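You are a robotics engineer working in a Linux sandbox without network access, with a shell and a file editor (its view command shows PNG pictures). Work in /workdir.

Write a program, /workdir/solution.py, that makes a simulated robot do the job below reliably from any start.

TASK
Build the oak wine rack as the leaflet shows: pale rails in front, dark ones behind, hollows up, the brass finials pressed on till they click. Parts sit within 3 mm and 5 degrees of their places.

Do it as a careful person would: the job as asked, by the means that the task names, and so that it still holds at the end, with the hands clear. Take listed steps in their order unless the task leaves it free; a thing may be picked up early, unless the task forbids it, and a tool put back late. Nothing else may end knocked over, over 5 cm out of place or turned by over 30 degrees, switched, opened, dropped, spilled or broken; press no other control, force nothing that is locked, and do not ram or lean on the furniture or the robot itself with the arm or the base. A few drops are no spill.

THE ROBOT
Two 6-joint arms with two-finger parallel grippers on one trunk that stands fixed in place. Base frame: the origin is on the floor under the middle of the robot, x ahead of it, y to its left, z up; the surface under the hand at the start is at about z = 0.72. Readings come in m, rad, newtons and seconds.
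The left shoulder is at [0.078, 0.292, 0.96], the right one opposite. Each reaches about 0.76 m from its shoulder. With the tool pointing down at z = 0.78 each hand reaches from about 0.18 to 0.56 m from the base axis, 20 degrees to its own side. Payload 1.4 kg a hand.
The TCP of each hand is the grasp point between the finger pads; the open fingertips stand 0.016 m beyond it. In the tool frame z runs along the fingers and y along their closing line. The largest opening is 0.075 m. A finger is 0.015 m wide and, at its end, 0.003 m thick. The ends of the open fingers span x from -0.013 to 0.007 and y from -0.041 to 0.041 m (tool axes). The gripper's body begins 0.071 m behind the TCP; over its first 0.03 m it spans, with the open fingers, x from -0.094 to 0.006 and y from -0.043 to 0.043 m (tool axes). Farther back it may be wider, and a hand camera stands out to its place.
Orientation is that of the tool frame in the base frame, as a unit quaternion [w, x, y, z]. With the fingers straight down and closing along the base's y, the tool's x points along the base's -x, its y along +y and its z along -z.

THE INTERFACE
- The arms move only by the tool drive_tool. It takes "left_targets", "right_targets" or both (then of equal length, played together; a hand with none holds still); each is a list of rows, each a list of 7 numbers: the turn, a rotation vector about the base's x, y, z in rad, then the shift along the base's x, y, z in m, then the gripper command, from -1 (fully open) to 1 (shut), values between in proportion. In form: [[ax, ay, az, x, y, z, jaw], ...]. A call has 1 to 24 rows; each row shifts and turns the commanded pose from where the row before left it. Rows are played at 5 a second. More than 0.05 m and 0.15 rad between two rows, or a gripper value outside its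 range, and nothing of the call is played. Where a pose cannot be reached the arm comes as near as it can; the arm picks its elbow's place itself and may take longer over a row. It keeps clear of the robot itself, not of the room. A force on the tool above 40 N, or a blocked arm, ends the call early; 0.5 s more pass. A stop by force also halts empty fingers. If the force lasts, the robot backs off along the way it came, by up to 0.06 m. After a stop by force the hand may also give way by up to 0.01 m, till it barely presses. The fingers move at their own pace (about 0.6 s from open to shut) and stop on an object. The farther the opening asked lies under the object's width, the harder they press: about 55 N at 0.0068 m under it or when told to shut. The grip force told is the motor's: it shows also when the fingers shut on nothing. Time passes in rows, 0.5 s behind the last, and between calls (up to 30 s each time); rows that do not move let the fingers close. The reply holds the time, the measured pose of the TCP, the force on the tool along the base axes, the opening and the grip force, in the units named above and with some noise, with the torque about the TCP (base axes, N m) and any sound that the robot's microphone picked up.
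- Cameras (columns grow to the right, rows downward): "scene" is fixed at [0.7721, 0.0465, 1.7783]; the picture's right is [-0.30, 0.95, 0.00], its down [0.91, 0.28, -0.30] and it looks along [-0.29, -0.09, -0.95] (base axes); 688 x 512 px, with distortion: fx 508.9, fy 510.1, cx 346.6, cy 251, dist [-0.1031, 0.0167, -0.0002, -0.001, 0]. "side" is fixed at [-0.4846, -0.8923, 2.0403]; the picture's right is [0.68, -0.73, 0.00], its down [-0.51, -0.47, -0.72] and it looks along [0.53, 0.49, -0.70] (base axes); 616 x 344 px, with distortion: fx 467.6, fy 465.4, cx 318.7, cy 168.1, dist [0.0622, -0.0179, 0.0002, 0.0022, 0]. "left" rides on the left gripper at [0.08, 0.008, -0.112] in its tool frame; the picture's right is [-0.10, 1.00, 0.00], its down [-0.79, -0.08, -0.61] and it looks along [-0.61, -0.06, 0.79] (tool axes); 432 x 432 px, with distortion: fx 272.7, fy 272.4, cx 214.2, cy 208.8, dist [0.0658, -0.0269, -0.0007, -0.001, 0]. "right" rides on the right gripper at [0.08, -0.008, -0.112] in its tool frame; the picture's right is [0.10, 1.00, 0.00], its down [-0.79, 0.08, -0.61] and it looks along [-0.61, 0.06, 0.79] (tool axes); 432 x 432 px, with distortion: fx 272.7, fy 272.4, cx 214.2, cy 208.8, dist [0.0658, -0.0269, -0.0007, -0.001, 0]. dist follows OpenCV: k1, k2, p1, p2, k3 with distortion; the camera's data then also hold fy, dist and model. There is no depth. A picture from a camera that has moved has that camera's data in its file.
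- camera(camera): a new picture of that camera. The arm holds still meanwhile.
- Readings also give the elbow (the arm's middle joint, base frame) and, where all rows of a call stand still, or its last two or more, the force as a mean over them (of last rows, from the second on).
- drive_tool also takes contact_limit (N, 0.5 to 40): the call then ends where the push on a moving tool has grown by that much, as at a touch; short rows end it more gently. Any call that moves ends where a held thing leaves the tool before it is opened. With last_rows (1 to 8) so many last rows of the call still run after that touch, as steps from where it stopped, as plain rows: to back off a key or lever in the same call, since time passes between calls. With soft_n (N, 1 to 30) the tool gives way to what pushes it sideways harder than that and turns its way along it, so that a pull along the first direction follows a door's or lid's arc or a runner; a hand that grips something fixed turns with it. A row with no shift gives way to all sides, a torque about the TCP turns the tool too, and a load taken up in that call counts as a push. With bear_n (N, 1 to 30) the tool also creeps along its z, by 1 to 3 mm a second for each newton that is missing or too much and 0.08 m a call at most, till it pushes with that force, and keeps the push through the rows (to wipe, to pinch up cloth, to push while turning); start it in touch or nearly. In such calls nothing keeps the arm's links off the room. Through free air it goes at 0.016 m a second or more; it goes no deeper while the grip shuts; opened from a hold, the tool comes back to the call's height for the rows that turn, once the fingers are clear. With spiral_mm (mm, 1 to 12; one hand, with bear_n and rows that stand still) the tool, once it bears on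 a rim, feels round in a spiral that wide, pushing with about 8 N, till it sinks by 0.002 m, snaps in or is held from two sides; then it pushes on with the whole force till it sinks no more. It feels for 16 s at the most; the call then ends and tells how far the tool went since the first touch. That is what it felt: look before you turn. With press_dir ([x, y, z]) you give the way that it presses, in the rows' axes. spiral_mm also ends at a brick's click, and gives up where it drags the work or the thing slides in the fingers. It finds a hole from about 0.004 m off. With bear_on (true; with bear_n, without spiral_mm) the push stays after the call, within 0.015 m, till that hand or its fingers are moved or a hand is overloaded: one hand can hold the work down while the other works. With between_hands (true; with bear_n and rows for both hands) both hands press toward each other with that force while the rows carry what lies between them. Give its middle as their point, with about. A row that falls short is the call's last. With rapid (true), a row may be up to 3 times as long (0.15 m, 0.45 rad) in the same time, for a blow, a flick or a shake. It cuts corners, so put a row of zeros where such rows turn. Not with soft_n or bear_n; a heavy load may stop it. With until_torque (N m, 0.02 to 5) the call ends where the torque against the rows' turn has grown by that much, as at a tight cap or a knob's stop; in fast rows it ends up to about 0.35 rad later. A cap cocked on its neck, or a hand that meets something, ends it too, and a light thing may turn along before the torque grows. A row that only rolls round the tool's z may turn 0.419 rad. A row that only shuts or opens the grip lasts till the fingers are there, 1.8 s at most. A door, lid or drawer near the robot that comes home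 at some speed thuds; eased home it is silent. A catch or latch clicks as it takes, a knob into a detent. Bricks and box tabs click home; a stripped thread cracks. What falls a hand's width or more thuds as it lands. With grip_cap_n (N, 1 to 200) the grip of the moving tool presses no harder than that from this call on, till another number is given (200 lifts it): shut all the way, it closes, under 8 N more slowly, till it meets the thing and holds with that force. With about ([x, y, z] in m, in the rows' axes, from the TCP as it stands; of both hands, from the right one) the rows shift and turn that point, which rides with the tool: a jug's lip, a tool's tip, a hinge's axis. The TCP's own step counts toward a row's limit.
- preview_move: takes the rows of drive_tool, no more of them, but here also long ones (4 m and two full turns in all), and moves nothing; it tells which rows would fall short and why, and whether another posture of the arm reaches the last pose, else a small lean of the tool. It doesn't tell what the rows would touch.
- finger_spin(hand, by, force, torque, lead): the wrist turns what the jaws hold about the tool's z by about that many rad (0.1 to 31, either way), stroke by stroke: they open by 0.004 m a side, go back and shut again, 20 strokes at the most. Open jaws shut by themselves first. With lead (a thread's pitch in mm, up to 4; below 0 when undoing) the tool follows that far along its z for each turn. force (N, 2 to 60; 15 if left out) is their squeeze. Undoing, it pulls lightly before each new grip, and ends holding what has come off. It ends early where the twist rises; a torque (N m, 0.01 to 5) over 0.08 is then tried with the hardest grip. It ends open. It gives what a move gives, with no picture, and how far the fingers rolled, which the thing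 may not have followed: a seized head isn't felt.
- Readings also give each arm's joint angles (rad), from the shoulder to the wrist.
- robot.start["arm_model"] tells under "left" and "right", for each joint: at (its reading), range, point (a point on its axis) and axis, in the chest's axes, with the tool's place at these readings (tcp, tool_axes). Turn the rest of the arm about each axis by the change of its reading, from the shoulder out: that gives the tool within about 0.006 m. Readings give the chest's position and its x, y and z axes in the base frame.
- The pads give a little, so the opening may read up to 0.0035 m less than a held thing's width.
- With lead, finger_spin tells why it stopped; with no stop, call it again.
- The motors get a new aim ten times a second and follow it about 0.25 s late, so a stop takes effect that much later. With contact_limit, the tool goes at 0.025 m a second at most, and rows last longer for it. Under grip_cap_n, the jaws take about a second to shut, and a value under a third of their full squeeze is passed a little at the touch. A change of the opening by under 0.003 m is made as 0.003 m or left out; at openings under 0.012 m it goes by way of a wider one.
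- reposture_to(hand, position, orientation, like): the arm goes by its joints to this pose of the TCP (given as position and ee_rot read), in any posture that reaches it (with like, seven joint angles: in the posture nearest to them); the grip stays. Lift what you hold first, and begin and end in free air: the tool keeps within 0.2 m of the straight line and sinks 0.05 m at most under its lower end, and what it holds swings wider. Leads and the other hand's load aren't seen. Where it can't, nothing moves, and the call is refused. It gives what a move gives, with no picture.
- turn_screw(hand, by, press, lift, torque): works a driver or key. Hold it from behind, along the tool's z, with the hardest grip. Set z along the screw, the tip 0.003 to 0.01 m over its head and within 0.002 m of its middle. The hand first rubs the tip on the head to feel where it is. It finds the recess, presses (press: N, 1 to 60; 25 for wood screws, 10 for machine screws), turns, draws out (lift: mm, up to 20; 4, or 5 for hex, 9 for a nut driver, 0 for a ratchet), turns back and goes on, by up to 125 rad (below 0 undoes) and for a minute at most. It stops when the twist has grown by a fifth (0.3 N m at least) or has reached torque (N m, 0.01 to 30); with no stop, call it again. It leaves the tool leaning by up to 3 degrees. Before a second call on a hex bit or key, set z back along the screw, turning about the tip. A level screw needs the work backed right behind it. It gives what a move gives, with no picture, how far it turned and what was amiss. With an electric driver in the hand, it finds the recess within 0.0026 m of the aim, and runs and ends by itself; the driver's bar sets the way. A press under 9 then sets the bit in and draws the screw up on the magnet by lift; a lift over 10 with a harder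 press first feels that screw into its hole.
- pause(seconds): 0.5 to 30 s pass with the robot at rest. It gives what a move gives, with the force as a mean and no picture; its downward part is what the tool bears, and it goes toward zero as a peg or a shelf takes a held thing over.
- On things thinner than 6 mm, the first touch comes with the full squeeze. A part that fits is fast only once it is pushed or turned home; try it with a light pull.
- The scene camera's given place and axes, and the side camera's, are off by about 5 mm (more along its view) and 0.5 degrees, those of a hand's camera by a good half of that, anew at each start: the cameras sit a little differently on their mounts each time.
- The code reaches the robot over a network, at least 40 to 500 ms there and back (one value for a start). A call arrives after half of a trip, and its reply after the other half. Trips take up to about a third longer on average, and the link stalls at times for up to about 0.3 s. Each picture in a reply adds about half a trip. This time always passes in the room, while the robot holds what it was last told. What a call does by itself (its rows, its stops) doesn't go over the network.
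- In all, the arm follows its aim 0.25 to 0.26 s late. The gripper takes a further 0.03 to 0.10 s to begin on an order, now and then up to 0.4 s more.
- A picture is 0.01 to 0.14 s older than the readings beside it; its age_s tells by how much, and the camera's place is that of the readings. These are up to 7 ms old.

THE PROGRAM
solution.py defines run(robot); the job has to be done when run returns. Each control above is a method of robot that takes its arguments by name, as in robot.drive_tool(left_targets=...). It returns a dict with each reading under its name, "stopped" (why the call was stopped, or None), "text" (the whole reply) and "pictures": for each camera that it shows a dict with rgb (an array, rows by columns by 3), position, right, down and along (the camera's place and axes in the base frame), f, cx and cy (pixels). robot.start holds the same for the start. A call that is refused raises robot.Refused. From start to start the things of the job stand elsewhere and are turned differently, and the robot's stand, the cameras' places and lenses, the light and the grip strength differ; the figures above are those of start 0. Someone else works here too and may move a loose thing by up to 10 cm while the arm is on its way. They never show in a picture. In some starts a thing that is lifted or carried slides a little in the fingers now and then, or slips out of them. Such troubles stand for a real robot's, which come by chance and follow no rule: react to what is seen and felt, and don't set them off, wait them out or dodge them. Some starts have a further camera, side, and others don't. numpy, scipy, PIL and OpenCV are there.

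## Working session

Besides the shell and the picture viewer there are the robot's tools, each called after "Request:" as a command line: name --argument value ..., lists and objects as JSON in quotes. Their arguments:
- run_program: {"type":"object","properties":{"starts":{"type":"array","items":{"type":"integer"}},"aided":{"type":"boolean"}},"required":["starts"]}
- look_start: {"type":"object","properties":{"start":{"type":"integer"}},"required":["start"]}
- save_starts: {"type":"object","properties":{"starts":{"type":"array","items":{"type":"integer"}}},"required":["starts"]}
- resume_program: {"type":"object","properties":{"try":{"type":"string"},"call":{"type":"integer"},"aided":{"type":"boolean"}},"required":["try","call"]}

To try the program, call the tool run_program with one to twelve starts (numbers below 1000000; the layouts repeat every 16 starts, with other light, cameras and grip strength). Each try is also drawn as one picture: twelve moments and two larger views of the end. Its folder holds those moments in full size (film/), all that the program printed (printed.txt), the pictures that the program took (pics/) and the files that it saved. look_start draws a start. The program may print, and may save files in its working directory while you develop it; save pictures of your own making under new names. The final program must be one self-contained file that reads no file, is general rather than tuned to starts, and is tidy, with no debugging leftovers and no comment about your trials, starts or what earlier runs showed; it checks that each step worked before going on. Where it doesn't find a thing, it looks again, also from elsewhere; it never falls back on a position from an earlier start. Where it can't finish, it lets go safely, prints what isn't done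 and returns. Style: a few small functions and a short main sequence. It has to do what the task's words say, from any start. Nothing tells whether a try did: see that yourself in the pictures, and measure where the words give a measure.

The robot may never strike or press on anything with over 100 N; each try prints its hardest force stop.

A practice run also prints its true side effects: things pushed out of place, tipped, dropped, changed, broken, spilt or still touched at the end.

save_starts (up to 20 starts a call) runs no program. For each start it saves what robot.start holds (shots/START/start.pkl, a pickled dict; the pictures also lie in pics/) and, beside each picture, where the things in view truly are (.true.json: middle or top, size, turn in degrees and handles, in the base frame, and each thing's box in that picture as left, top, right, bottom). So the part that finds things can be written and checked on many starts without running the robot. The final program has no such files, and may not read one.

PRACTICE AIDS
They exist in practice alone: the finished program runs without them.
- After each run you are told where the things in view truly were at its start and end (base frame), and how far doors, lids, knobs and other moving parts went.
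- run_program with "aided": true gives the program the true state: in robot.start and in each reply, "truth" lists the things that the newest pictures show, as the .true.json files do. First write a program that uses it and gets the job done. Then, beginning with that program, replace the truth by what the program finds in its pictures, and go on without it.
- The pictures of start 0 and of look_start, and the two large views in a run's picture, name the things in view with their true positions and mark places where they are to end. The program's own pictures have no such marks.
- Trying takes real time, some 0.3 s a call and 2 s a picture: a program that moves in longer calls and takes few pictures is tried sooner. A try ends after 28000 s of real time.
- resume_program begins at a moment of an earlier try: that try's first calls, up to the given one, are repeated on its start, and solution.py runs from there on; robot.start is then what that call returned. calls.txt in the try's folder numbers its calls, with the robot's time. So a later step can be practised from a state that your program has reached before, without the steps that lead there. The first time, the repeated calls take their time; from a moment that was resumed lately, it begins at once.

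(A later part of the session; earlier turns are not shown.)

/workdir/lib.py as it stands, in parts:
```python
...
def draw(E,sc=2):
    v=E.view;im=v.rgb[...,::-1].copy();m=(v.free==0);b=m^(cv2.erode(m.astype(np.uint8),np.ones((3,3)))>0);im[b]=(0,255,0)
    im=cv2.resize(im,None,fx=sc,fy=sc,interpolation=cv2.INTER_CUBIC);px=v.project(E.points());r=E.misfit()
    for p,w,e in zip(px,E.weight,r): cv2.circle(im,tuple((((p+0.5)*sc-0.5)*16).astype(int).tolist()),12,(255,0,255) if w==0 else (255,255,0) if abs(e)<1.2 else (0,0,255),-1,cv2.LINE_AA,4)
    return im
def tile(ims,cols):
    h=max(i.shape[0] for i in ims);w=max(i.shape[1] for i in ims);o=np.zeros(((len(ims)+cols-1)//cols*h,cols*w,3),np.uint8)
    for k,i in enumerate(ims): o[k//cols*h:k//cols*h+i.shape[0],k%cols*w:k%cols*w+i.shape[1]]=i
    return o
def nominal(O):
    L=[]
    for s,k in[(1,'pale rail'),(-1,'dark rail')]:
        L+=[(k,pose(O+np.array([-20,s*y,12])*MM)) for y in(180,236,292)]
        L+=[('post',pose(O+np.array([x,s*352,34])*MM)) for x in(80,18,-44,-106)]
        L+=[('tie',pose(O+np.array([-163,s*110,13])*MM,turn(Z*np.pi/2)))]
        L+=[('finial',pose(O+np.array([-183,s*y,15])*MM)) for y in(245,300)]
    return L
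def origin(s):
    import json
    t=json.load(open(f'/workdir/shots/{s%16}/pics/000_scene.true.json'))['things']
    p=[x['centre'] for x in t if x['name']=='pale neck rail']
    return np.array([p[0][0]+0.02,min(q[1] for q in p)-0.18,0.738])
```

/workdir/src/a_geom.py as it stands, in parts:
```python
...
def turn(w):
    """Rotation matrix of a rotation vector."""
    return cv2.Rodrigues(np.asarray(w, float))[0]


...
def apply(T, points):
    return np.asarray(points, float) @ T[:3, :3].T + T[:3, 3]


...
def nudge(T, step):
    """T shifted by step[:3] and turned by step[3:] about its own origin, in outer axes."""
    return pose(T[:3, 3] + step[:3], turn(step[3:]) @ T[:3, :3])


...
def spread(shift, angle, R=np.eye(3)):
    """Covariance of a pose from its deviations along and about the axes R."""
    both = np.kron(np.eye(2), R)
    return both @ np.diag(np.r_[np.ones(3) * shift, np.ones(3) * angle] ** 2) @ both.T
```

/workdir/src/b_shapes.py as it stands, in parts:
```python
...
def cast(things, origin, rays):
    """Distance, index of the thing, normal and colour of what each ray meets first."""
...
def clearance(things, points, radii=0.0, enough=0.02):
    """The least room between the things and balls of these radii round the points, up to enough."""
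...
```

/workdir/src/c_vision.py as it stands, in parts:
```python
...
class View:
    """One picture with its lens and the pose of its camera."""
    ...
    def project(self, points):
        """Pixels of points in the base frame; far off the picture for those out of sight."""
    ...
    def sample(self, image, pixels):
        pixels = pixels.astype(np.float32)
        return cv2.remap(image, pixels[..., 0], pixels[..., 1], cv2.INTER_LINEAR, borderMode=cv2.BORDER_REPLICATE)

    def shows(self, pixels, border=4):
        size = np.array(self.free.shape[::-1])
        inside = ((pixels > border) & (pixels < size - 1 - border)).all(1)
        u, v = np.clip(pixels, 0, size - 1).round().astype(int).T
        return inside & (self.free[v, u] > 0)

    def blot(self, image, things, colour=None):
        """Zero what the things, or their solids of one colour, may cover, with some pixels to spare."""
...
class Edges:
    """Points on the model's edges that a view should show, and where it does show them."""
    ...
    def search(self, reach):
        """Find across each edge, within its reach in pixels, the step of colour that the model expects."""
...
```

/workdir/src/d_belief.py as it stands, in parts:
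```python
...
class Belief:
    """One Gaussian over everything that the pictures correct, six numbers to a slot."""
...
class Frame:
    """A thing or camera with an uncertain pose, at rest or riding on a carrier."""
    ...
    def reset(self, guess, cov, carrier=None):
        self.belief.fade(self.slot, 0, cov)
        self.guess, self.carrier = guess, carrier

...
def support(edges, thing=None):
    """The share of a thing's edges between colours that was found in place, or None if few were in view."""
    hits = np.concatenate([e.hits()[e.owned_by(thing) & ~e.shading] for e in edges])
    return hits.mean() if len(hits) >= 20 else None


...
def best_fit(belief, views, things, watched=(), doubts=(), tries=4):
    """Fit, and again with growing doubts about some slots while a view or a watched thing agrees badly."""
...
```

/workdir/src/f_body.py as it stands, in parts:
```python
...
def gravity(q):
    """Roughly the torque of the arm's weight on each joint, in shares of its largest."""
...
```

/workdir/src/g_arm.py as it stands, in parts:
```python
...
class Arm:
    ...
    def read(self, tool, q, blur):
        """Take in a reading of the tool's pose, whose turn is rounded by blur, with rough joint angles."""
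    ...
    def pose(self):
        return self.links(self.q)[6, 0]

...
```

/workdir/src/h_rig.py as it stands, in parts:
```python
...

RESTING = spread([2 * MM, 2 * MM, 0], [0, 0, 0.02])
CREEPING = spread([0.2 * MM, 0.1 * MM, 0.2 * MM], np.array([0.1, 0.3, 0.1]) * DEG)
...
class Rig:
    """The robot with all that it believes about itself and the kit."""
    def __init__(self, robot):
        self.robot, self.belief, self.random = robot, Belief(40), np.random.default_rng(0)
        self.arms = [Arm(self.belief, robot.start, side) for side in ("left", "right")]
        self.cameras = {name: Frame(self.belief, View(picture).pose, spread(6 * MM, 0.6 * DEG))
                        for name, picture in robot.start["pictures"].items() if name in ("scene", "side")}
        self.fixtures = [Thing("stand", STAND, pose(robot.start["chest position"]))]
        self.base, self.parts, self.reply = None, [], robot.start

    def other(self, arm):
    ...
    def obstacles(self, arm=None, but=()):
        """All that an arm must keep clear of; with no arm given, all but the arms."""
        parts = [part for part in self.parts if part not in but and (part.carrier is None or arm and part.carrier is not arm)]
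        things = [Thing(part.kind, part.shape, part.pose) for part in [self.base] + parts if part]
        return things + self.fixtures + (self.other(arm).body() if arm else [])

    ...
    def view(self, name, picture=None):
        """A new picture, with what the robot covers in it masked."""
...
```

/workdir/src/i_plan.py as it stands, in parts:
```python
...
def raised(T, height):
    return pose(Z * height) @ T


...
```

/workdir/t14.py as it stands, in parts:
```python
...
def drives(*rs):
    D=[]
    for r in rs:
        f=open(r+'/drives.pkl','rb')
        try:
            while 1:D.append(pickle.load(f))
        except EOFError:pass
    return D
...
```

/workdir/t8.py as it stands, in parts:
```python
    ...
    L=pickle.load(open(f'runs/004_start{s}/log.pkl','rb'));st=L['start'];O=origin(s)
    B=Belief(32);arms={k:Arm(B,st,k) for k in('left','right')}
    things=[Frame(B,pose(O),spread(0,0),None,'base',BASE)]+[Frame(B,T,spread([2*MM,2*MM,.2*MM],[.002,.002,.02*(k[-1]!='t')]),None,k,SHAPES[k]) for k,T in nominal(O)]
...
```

View /workdir/v/a.jpg

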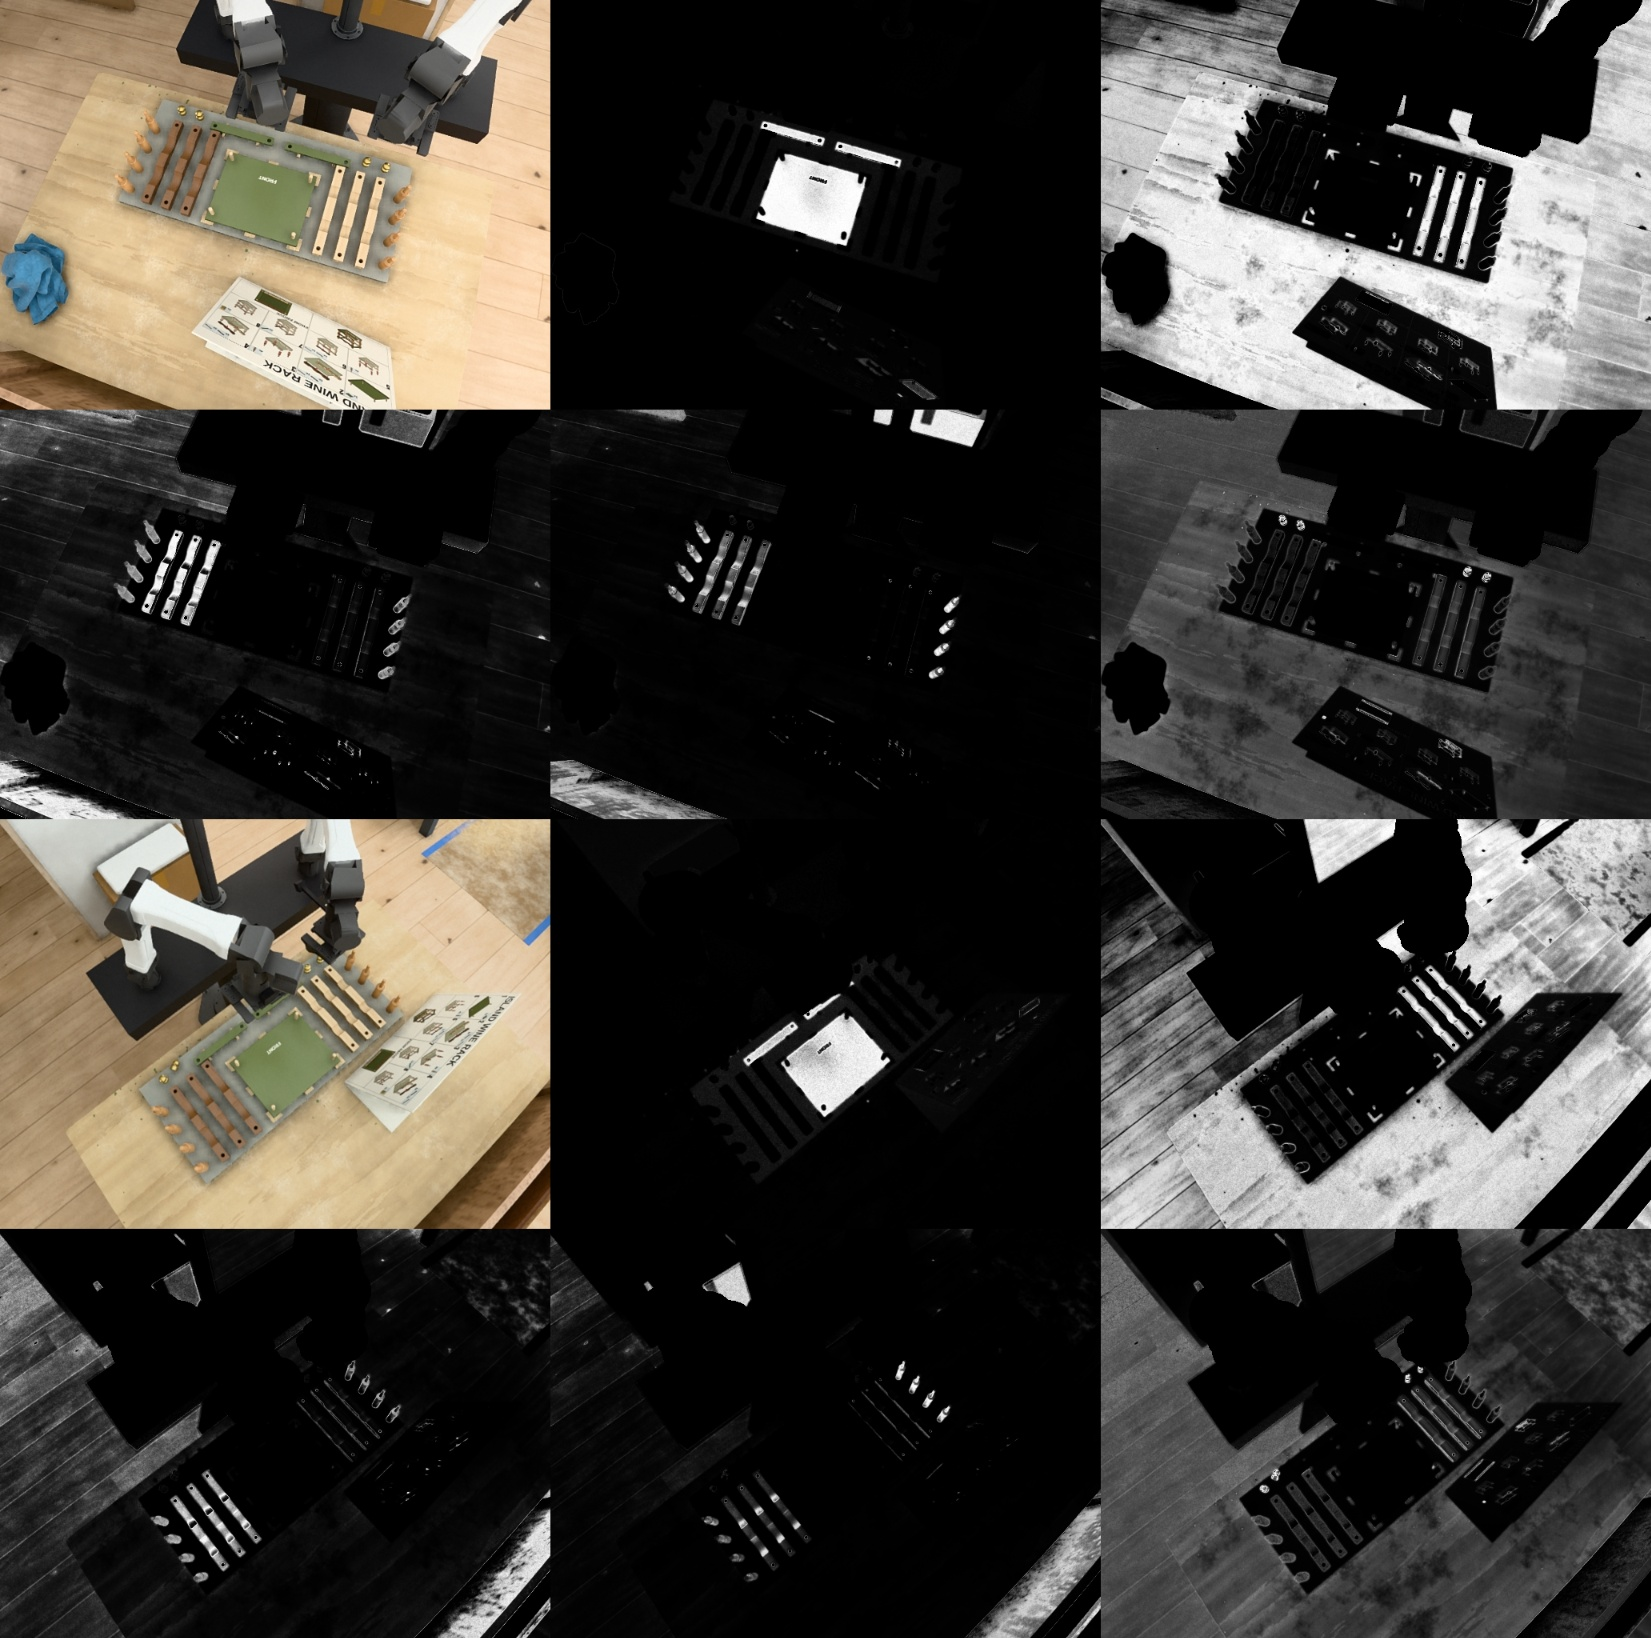

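```bash
cd /workdir && cat > src/h_search.py <<'E'
# ---------------------------------------------------------------- finding things

CELL = 3 * MM
RAIL_RESTS = {0: [0], 90: [0, 180], 180: [0]}
RESTS = {"dark rail": RAIL_RESTS, "pale rail": RAIL_RESTS, "post": {0: [0], 90: [0, 180]}, "tie": {0: [0]},
         "finial": {0: [0], 90: range(0, 360, 45)}}


def spine(shape, pitch):
    """Points along the middle of a shape."""
    low, high = shape.bounds[0], shape.bounds[-1]
    half = np.eye(3)[np.argmax(high - low)] * ((high - low).max() / 2 - 0.007)
    return (low + high) / 2 + np.linspace(-half, half, int(2 * half.max() / pitch) + 2)


def scan(view, likeness, points, yaws, around, width):
    """Scores and poses near a place at which the points, turned by some yaw, best lie on patches of that width."""
    cells = np.stack(np.meshgrid(np.arange(-0.4, 0.4, CELL), np.arange(-0.65, 0.65, CELL), [0], indexing="ij"), -1)[:, :, 0] + around

    @functools.lru_cache(None)
    def layer(height):
        pixels = view.project(cells.reshape(-1, 3) + Z * height)
        image = view.sample(likeness, pixels.reshape(*cells.shape[:2], 2)) * view.shows(pixels, 0).reshape(cells.shape[:2])
        return cv2.GaussianBlur(image, (0, 0), 1.7) - cv2.GaussianBlur(image, (0, 0), width / CELL)

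    scores = np.array([sum(np.roll(layer(round(z, 3)), (-round(x / CELL), -round(y / CELL)), (0, 1))
                           for x, y, z in points @ turn(Z * yaw).T) for yaw in yaws]) / len(points)
    best = scores.max(0)
    peaks = np.argwhere((best >= cv2.dilate(best, np.ones((11, 11)))) & (best > 0.08))
    found = [(best[i, j], pose(cells[i, j], turn(Z * yaws[scores[:, i, j].argmax()]))) for i, j in peaks]
    return sorted(found, key=lambda peak: -peak[0])


def find_base(rig, view):
    """Find the base board by its colour and fit the mat round it; it then fixes the frame for all else."""
    points = np.array(list(itertools.product(np.linspace(-92, 92, 9), np.linspace(-117, 117, 11), [16]))) * MM
    for _, T in scan(view, view.likeness("green"), points, np.arange(-60, 61, 2) * DEG, (0.5, 0, TABLE + 0.018), 0.15)[:3]:
        rig.base.reset(T, spread([5 * MM, 5 * MM, 0], [0, 0, 1.5 * DEG]))
        if (support(best_fit(rig.belief, [view], [rig.base], doubts=[(rig.base.slot, RESTING)])) or 0) > 0.55:
            return True
    return False


def on_floor(rig, shape, T, eye):
    """A pose over the mat, moved along the line of sight till it rests on what is really under it."""
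    drop = min(cast([rig.base], point + Z, -Z[None])[0][0] - point[2] for point in apply(T, spine(shape, 0.004)))
    rise = max(1 - drop - rig.base.pose[2, 3], -0.018)
    return pose((eye - T[:3, 3]) * rise / (eye[2] - T[2, 3])) @ T


def overlaps(rig, shape, T):
    return clearance(rig.obstacles(), apply(T, spine(shape, 0.01))) < 0.002


def guesses(rig, view, kind, count):
    """Likely poses for a part of this kind among what the known things leave unexplained."""
    shape, colour = SHAPES[kind], SHAPES[kind].solids[0].colour
    likeness = view.blot(view.blot(view.likeness(colour), rig.parts), [rig.base], colour)
    for tilt, turns in RESTS[kind].items():
        rest = pose(R=turn(X * tilt * DEG))
        rest = raised(rest, -apply(rest, shape.bounds)[:, 2].min())
        points = apply(rest, spine(shape, 0.022))
        yaws = np.arange(0, np.pi, CELL / (np.abs(points[:, :2]).max() + 0.001))
        peaks = scan(view, likeness, points, yaws, rig.base.pose[:3, 3], 0.02)
        peaks = ((score, on_floor(rig, shape, T @ rest, view.pose[:3, 3])) for score, T in peaks
                 if (np.abs(apply(inv(rig.base.pose), T[:3, 3]) - [-0.04, 0, 0]) < [0.24, 0.5, 1]).all())
        for score, T in itertools.islice(((score, T) for score, T in peaks if not overlaps(rig, shape, T)), count):
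            yield from ((score, nudge(T, np.r_[0, 0, 0, Z * angle * DEG])) for angle in turns)


def fit_part(rig, views, part, T):
    """Fit one part alone from a guessed pose; returns how well its edges agree."""
    part.reset(T, spread([3 * MM, 3 * MM, 0.3 * MM], [0.003, 0.003, min(0.3, 4 * MM / np.abs(part.shape.bounds).max())]))
    things = [rig.base, *rig.parts, part]
    edges = fit(rig.belief, views, lambda view, spacing: Edges(view, things, 2, part), (6, 4, 2.5, 2))
    hits, weights = np.concatenate([e.hits() for e in edges]), np.concatenate([np.where(e.shading, 0.5, 1) for e in edges])
    return hits @ weights / (weights.sum() + 4)


def find_parts(rig, views, kind):
    """Look for the lost parts of one kind in the first view, and check them in all views."""
    belief, found = rig.belief, []
    lost = [part for part in rig.lost if part.kind == kind]
    mean, cov = belief.mean, belief.cov
    for score, T in list(guesses(rig, views[0], kind, len(lost) + 2)) if lost else ():
        belief.mean, belief.cov = mean.copy(), cov.copy()
        found.append((fit_part(rig, views, lost[0], T), score, lost[0].pose))
    belief.mean, belief.cov = mean, cov
    rig.found = sorted(found, key=lambda guess: -guess[0] - guess[1])
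    for agreement, score, T in rig.found:
        if lost and agreement > 0.5 and not overlaps(rig, SHAPES[kind], T):
            fit_part(rig, views, lost[-1], T)
            rig.lost.remove(lost[-1])
            rig.parts.append(lost.pop())
E
python - <<'E'
p='/workdir/src/h_rig.py';s=open(p).read()
s=s.replace('''        self.base, self.parts, self.reply = None, [], robot.start
''','''        self.base = Frame(self.belief, pose(-Z), np.zeros((6, 6)), None, "base", BASE)
        self.lost = [Frame(self.belief, pose(), RESTING, None, kind, SHAPES[kind]) for kind, count in COUNTS.items() for _ in range(count)]
        self.parts, self.reply = [], robot.start
''').replace('Belief(40)','Belief(32)').replace('''{name: Frame(self.belief, View(picture).pose, spread(6 * MM, 0.6 * DEG))
                        for name, picture in robot.start["pictures"].items() if name in ("scene", "side")}''','''{"scene": Frame(self.belief, View(robot.start["pictures"]["scene"]).pose, spread(6 * MM, 0.6 * DEG))}''').replace('for part in [self.base] + parts if part]','for part in [self.base] + parts]')
s=s.replace('RESTING = spread(','TABLE = 0.72\nRESTING = spread(')
open(p,'w').write(s)
E
cat > t20.py <<'E'
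import os;os.environ['OMP_NUM_THREADS']='1'
from dev import *
class R: pass
def load(s):
    r=R();r.start=pickle.load(open(f'shots/{s}/start.pkl','rb'));return r
ims=[];V='-v' in sys.argv
for s in map(int,[a for a in sys.argv[1:] if a!='-v']):
    r=load(s);rig=Rig(r);B=rig.belief;O=origin(s);t0=time.time()
    v=rig.view('scene',r.start['pictures']['scene'])
    ok=find_base(rig,v);print(s,ok,(gap(rig.base.pose,pose(O))[[0,1,5]]*[1e3,1e3,57]).round(1),'%.1fs'%(time.time()-t0))
    if not ok: continue
    rig.base.reset(rig.base.pose,np.zeros((6,6))) if 0 else None
    N=[(k,rig.base.pose@T) for k,T in nominal(np.zeros(3))]
    def err(k,T): return min(np.linalg.norm(T[:3,3]-n[:3,3]) for kk,n in N if kk==k)*1e3
    for k in COUNTS:
        t0=time.time();find_parts(rig,[v],k)
        print('  ',k,'%.1fs'%(time.time()-t0),['%.0f/%.0f'%(err(k,p.pose),np.arccos(np.clip(p.pose[2,2],-1,1))*57.3) for p in rig.parts if p.kind==k])
        if V: print('      ',' '.join('%.2f,%.2f:%.0f/%.0f'%(a,sc,err(k,T),np.arccos(np.clip(T[2,2],-1,1))*57.3) for a,sc,T in rig.found[:14]))
    E=Edges(v,[rig.base]+rig.parts);E.search(2);ims.append(draw(E,1.3))
cv2.imwrite('v/a.jpg',tile(ims[:4],2))
E
python t20.py -v 0 2 5 13
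```

```text
0 True [-6.   0.2  0.4] 0.5s
   dark rail 1.7s ['2/0', '2/0', '2/0']
       0.95,0.40:3/0 0.95,0.38:3/0 0.95,0.38:3/0 0.87,0.38:3/180 0.81,0.38:3/90 0.78,0.40:3/90 0.79,0.38:3/90 0.78,0.38:3/180 0.76,0.40:2/180 0.62,0.40:3/90 0.66,0.35:25/0 0.63,0.38:3/90 0.64,0.37:26/0 0.63,0.38:3/90
   pale rail 1.6s ['2/180', '2/180', '2/180']
       0.97,0.44:2/180 0.97,0.42:3/180 0.95,0.44:2/0 0.96,0.43:3/180 0.95,0.42:3/0 0.95,0.43:3/0 0.88,0.44:1/90 0.88,0.42:3/90 0.88,0.43:3/90 0.85,0.44:2/90 0.84,0.42:3/90 0.82,0.43:3/90 0.79,0.41:25/180 0.77,0.41:25/0
   post 2.0s ['1/0', '1/0', '1/0', '1/0', '0/0', '0/0', '0/0', '2/0']
       0.87,0.42:3/0 0.79,0.45:2/0 0.80,0.44:2/0 0.77,0.46:2/0 0.78,0.34:1/0 0.74,0.34:2/0 0.74,0.33:2/0 0.52,0.32:7/0 0.32,0.29:22/90 0.29,0.24:22/90 0.28,0.23:65/90 0.26,0.25:67/90 0.25,0.22:61/90 0.14,0.29:22/90
   tie 0.5s ['0/0', '1/0']
       0.68,0.42:0/0 0.64,0.42:1/0 0.47,0.35:44/0 0.44,0.34:70/0
   finial 3.0s ['1/0', '1/0', '2/0', '3/0']
       0.81,0.40:1/0 0.74,0.37:1/0 0.71,0.35:3/0 0.72,0.35:3/0 0.64,0.36:4/90 0.61,0.36:4/90 0.59,0.38:7/90 0.60,0.36:4/90 0.57,0.38:4/90 0.59,0.36:4/90 0.58,0.36:4/90 0.58,0.36:4/90 0.56,0.38:5/90 0.57,0.36:5/90
2 True [-4.2  4.9 -0. ] 0.5s
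   dark rail 1.7s ['1/0', '2/0', '1/0']
       0.95,0.38:2/0 0.92,0.40:2/0 0.95,0.36:2/0 0.92,0.38:2/180 0.87,0.40:2/180 0.83,0.38:1/90 0.80,0.40:2/90 0.83,0.36:1/180 0.81,0.36:1/90 0.76,0.37:24/0 0.71,0.40:2/90 0.67,0.38:2/90 0.68,0.37:25/180 0.67,0.37:24/90
   pale rail 1.7s ['2/180', '2/180', '2/180']
       0.98,0.44:2/180 0.98,0.44:2/180 0.98,0.42:2/180 0.96,0.44:2/0 0.95,0.44:2/0 0.95,0.42:2/0 0.89,0.44:2/90 0.89,0.42:2/90 0.86,0.44:2/90 0.84,0.44:2/90 0.83,0.44:2/90 0.84,0.42:2/90 0.82,0.40:24/180 0.80,0.41:25/180
   post 2.0s ['1/0', '1/0', '1/0', '1/0', '1/0', '1/0', '1/0', '1/0']
       0.84,0.49:1/0 0.77,0.49:2/0 0.75,0.49:2/0 0.79,0.43:2/0 0.74,0.35:2/0 0.73,0.34:3/0 0.71,0.36:3/0 0.66,0.34:3/0 0.42,0.19:31/90 0.40,0.19:31/90 0.38,0.18:32/90 0.36,0.18:30/90 0.23,0.23:23/90 0.25,0.21:25/90
   tie 0.5s ['1/0', '0/0']
       0.80,0.41:1/0 0.78,0.42:0/0 0.61,0.36:70/0 0.60,0.36:90/0
   finial 2.9s ['1/0', '2/0', '22/90', '11/90']
       0.79,0.46:1/0 0.80,0.42:2/0 0.78,0.36:22/90 0.74,0.36:21/90 0.66,0.37:4/90 0.60,0.36:19/90 0.58,0.38:4/90 0.61,0.34:12/90 0.59,0.36:20/90 0.58,0.37:4/90 0.58,0.37:5/90 0.56,0.38:4/90 0.57,0.36:18/90 0.56,0.36:22/90
5 True [13.1 -0.3 -0.3] 0.4s
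   dark rail 1.7s ['2/180', '2/0', '3/0']
       0.93,0.35:2/180 0.92,0.35:2/0 0.92,0.33:3/0 0.92,0.33:3/180 0.88,0.34:3/0 0.86,0.34:3/180 0.83,0.35:2/90 0.83,0.33:3/90 0.75,0.35:2/90 0.76,0.33:3/90 0.75,0.33:28/0 0.74,0.33:29/180 0.71,0.34:3/90 0.70,0.34:3/90
   pale rail 1.7s ['3/0', '3/0', '3/0']
       0.97,0.43:3/0 0.94,0.42:4/0 0.95,0.40:4/0 0.87,0.42:4/180 0.85,0.42:4/90 0.83,0.43:3/180 0.82,0.43:3/90 0.84,0.40:4/180 0.83,0.40:4/90 0.77,0.42:4/90 0.76,0.40:4/90 0.73,0.43:3/90 0.43,0.26:137/180 0.43,0.26:136/90
   post 1.9s ['3/0', '4/0', '4/0', '4/0', '2/0', '3/0', '2/0', '2/0']
       0.84,0.44:3/0 0.88,0.39:4/0 0.86,0.40:3/0 0.81,0.40:4/0 0.75,0.27:1/0 0.78,0.20:3/0 0.79,0.19:3/0 0.73,0.24:2/0 0.53,0.25:34/90 0.49,0.28:71/90 0.46,0.25:35/90 0.42,0.28:70/90 0.44,0.24:34/90 0.39,0.24:34/90
   tie 0.4s ['1/0']
       0.83,0.37:1/0 0.58,0.36:67/0 0.58,0.33:109/0 0.57,0.35:88/0
   finial 2.7s ['1/0', '1/0', '16/90', '5/90']
       0.86,0.45:2/0 0.71,0.43:1/0 0.74,0.33:16/90 0.64,0.41:5/90 0.61,0.41:7/90 0.57,0.41:6/90 0.57,0.41:4/90 0.56,0.41:4/90 0.55,0.41:5/90 0.70,0.27:5/90 0.55,0.41:4/90 0.63,0.33:16/90 0.60,0.33:7/90 0.50,0.41:5/90
13 True [ 4.  -3.  -0.3] 0.5s
   dark rail 1.6s ['1/0', '1/0', '1/0']
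       0.93,0.39:1/0 0.91,0.39:1/0 0.89,0.39:1/180 0.88,0.40:1/0 0.84,0.40:1/180 0.84,0.39:1/180 0.83,0.39:1/90 0.82,0.39:1/90 0.79,0.40:1/90 0.72,0.40:1/90 0.74,0.36:22/180 0.73,0.37:23/0 0.72,0.36:20/0 0.70,0.39:1/90
   pale rail 1.7s ['2/0', '2/180', '2/0']
       0.96,0.44:3/0 0.96,0.44:2/180 0.95,0.44:2/0 0.91,0.44:2/0 0.88,0.44:2/180 0.87,0.44:2/90 0.85,0.44:2/180 0.83,0.44:2/90 0.81,0.44:2/90 0.81,0.44:2/90 0.76,0.44:2/90 0.79,0.41:24/180 0.76,0.44:2/90 0.72,0.41:24/90
   post 2.0s ['2/0', '2/0', '2/0', '2/0', '1/0', '1/0', '1/0', '1/0']
       0.86,0.47:2/0 0.88,0.41:2/0 0.80,0.48:3/0 0.84,0.43:2/0 0.76,0.41:3/0 0.77,0.39:2/0 0.71,0.43:2/0 0.74,0.40:2/0 0.36,0.20:31/90 0.34,0.21:65/90 0.34,0.20:32/90 0.27,0.20:70/90 0.24,0.18:46/90 0.22,0.17:61/90
   tie 0.4s ['0/0', '1/0']
       0.81,0.44:0/0 0.78,0.41:1/0 0.61,0.36:47/0 0.59,0.36:110/0
   finial 2.8s ['1/0', '2/0', '22/90']
       0.80,0.45:1/0 0.71,0.39:1/0 0.69,0.26:22/90 0.65,0.26:20/90 0.57,0.32:6/90 0.49,0.38:7/90 0.55,0.32:4/90 0.48,0.38:5/90 0.47,0.38:5/90 0.47,0.38:4/90 0.59,0.26:24/90 0.47,0.38:4/90 0.56,0.27:26/0 0.44,0.38:5/90
```

```bash
cd /workdir && cat t14.py; cat > t21.py <<'E'
import os;os.environ['OMP_NUM_THREADS']='1'
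from dev import *
import glob
for run in sys.argv[1:]:
    D=[];f=open(f'runs/{run}/drives.pkl','rb')
    while 1:
        try: D.append(pickle.load(f))
        except EOFError: break
    print(run,len(D))
    for side in('left','right'):
        for j in range(6):
            out=[]
            for sg in(1,-1):
                rows=[]
                for d in D:
                    if d['side']!=side or len(d['aims'])<2 or 'engage' in d['who'] and 0: continue
                    a=d['aims'];last=a[-1,j]-a[max(0,len(a)-4),j]
                    if sg*(d['q'][j]-d['q0'][j])>0.01 and sg*last>0.004: rows.append(((d['aim'][j]-d['q'][j])*1e3,gravity(d['q'])[j]))
                r=np.array(rows)
                if len(r)>2: out.append('%+d n%2d %s slope %5.1f'%(sg,len(r),np.percentile(r[:,0],[5,25,50,75,95]).round(0),np.polyfit(r[:,1]+1e-6*np.arange(len(r)),r[:,0],1)[0] if j in(1,2,3,4) else 0))
            print(' ',side[0],'J%d'%(j+1),' | '.join(out))
E
python t21.py 011_start30 012_start0 $(ls runs | grep start14 | tail -1)
```

```text
import sys;from dev import *
def drives(*rs):
    D=[]
    for r in rs:
        f=open(r+'/drives.pkl','rb')
        try:
            while 1:D.append(pickle.load(f))
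        except EOFError:pass
    return D
if __name__=='__main__':
    np.set_printoptions(precision=0,suppress=True)
    for d in drives(sys.argv[1])[int(sys.argv[2]):int(sys.argv[3]) if len(sys.argv)>3 else None]:
        print(d['n'],d['side'][0],d['who'].split('/')[-1],'q',d['q']*1e3,'moved',(d['q']-d['q0'])*1e3,'lead',(d['aim']-d['q'])*1e3,d['F'],d['T'])
011_start30 152
  l J1 +1 n 7 [-3. -1. -1.  3.  4.] slope   0.0 | -1 n 7 [-8. -8. -6. -5. -4.] slope   0.0
  l J2 +1 n17 [ 7. 10. 12. 14. 18.] slope  11.8 | -1 n12 [-18. -12. -10. -10.  -8.] slope -17.1
  l J3 +1 n14 [ 1.  4.  7. 10. 17.] slope  41.4 | -1 n12 [-16. -13. -11.  -8.  -6.] slope  -2.2
  l J4 +1 n12 [ 2.  4.  7. 10. 13.] slope  -1.3 | -1 n21 [-18. -13. -10.  -9.  -4.] slope  -9.9
  l J5 +1 n 6 [5. 6. 6. 8. 9.] slope  -3.9 | -1 n 7 [-9. -9. -9. -6. -3.] slope  -4.4
  l J6 +1 n 9 [ 2.  3.  6.  8. 10.] slope   0.0 | -1 n 5 [-13. -12.  -9.  -8.  -8.] slope   0.0
  r J1 +1 n 8 [ 2.  4.  5.  7. 11.] slope   0.0 | -1 n12 [-8. -7. -5. -4. -2.] slope   0.0
  r J2 +1 n22 [ 5.  8. 11. 15. 20.] slope  20.5 | -1 n16 [-25. -22. -17. -14. -10.] slope -17.8
  r J3 +1 n22 [ 5.  8. 11. 18. 22.] slope  28.4 | -1 n17 [-24. -11.  -8.  -2.   0.] slope   6.1
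  r J4 +1 n17 [-2.  1.  4.  7. 20.] slope  12.4 | -1 n23 [-24. -17. -13.  -9.  -7.] slope  21.8
  r J5 +1 n10 [ 1.  4.  8. 10. 13.] slope -12.4 | -1 n 6 [-12. -11.  -7.  -6.  -4.] slope   1.8
  r J6 +1 n 5 [ 6.  8. 10. 12. 13.] slope   0.0 | -1 n14 [-10.  -7.  -5.  -3.  -1.] slope   0.0
012_start0 22
  l J1 
  l J2 
  l J3 +1 n 3 [-3. -1.  2.  4.  5.] slope  50.4
  l J4 
  l J5 
  l J6 
  r J1 
  r J2 +1 n 4 [ 7.  9. 11. 12. 13.] slope   6.6 | -1 n 3 [-21. -17. -12. -10.  -9.] slope -31.0
  r J3 +1 n 4 [-2. -0.  5. 11. 13.] slope -105.2
  r J4 -1 n 3 [-26. -22. -16. -14. -12.] slope -742.9
  r J5 
  r J6 
011_start14 104
  l J1 +1 n 5 [1. 2. 6. 6. 7.] slope   0.0 | -1 n 5 [-7. -5. -5. -5. -4.] slope   0.0
  l J2 +1 n15 [ 6.  8. 12. 15. 19.] slope  20.5 | -1 n 8 [-21. -17. -15. -13. -11.] slope -16.4
  l J3 +1 n14 [ 4.  7.  9. 12. 17.] slope  14.7 | -1 n10 [-17. -13. -10.  -9.  -5.] slope -18.9
  l J4 +1 n 9 [ 4.  6.  6. 10. 13.] slope   8.5 | -1 n17 [-21. -13. -11.  -8.  -3.] slope   2.5
  l J5 +1 n 3 [5. 5. 6. 7. 8.] slope -18.4 | -1 n 6 [-11. -10.  -9.  -3.  -2.] slope -15.6
  l J6 +1 n 6 [ 6.  6.  8.  8. 10.] slope   0.0
  r J1 +1 n 6 [2. 4. 5. 5. 6.] slope   0.0 | -1 n 7 [-6. -6. -5. -3. -3.] slope   0.0
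  r J2 +1 n13 [ 8. 10. 12. 16. 20.] slope  18.8 | -1 n 8 [-24. -15. -11. -10.  -8.] slope -25.8
  r J3 +1 n11 [ 1.  7.  8. 12. 18.] slope   5.3 | -1 n 8 [-19. -14. -13. -10.  -6.] slope -39.4
  r J4 +1 n10 [ 3.  8. 11. 12. 16.] slope -13.4 | -1 n12 [-19. -14. -10.  -8.  -4.] slope  -9.3
  r J5 +1 n 5 [ 7.  7.  8. 11. 11.] slope  -5.5 | -1 n 5 [-10. -10.  -8.  -6.  -5.] slope -11.1
  r J6 +1 n 6 [4. 6. 6. 8. 9.] slope   0.0 | -1 n 6 [-10.  -8.  -7.  -6.  -5.] slope   0.0
```

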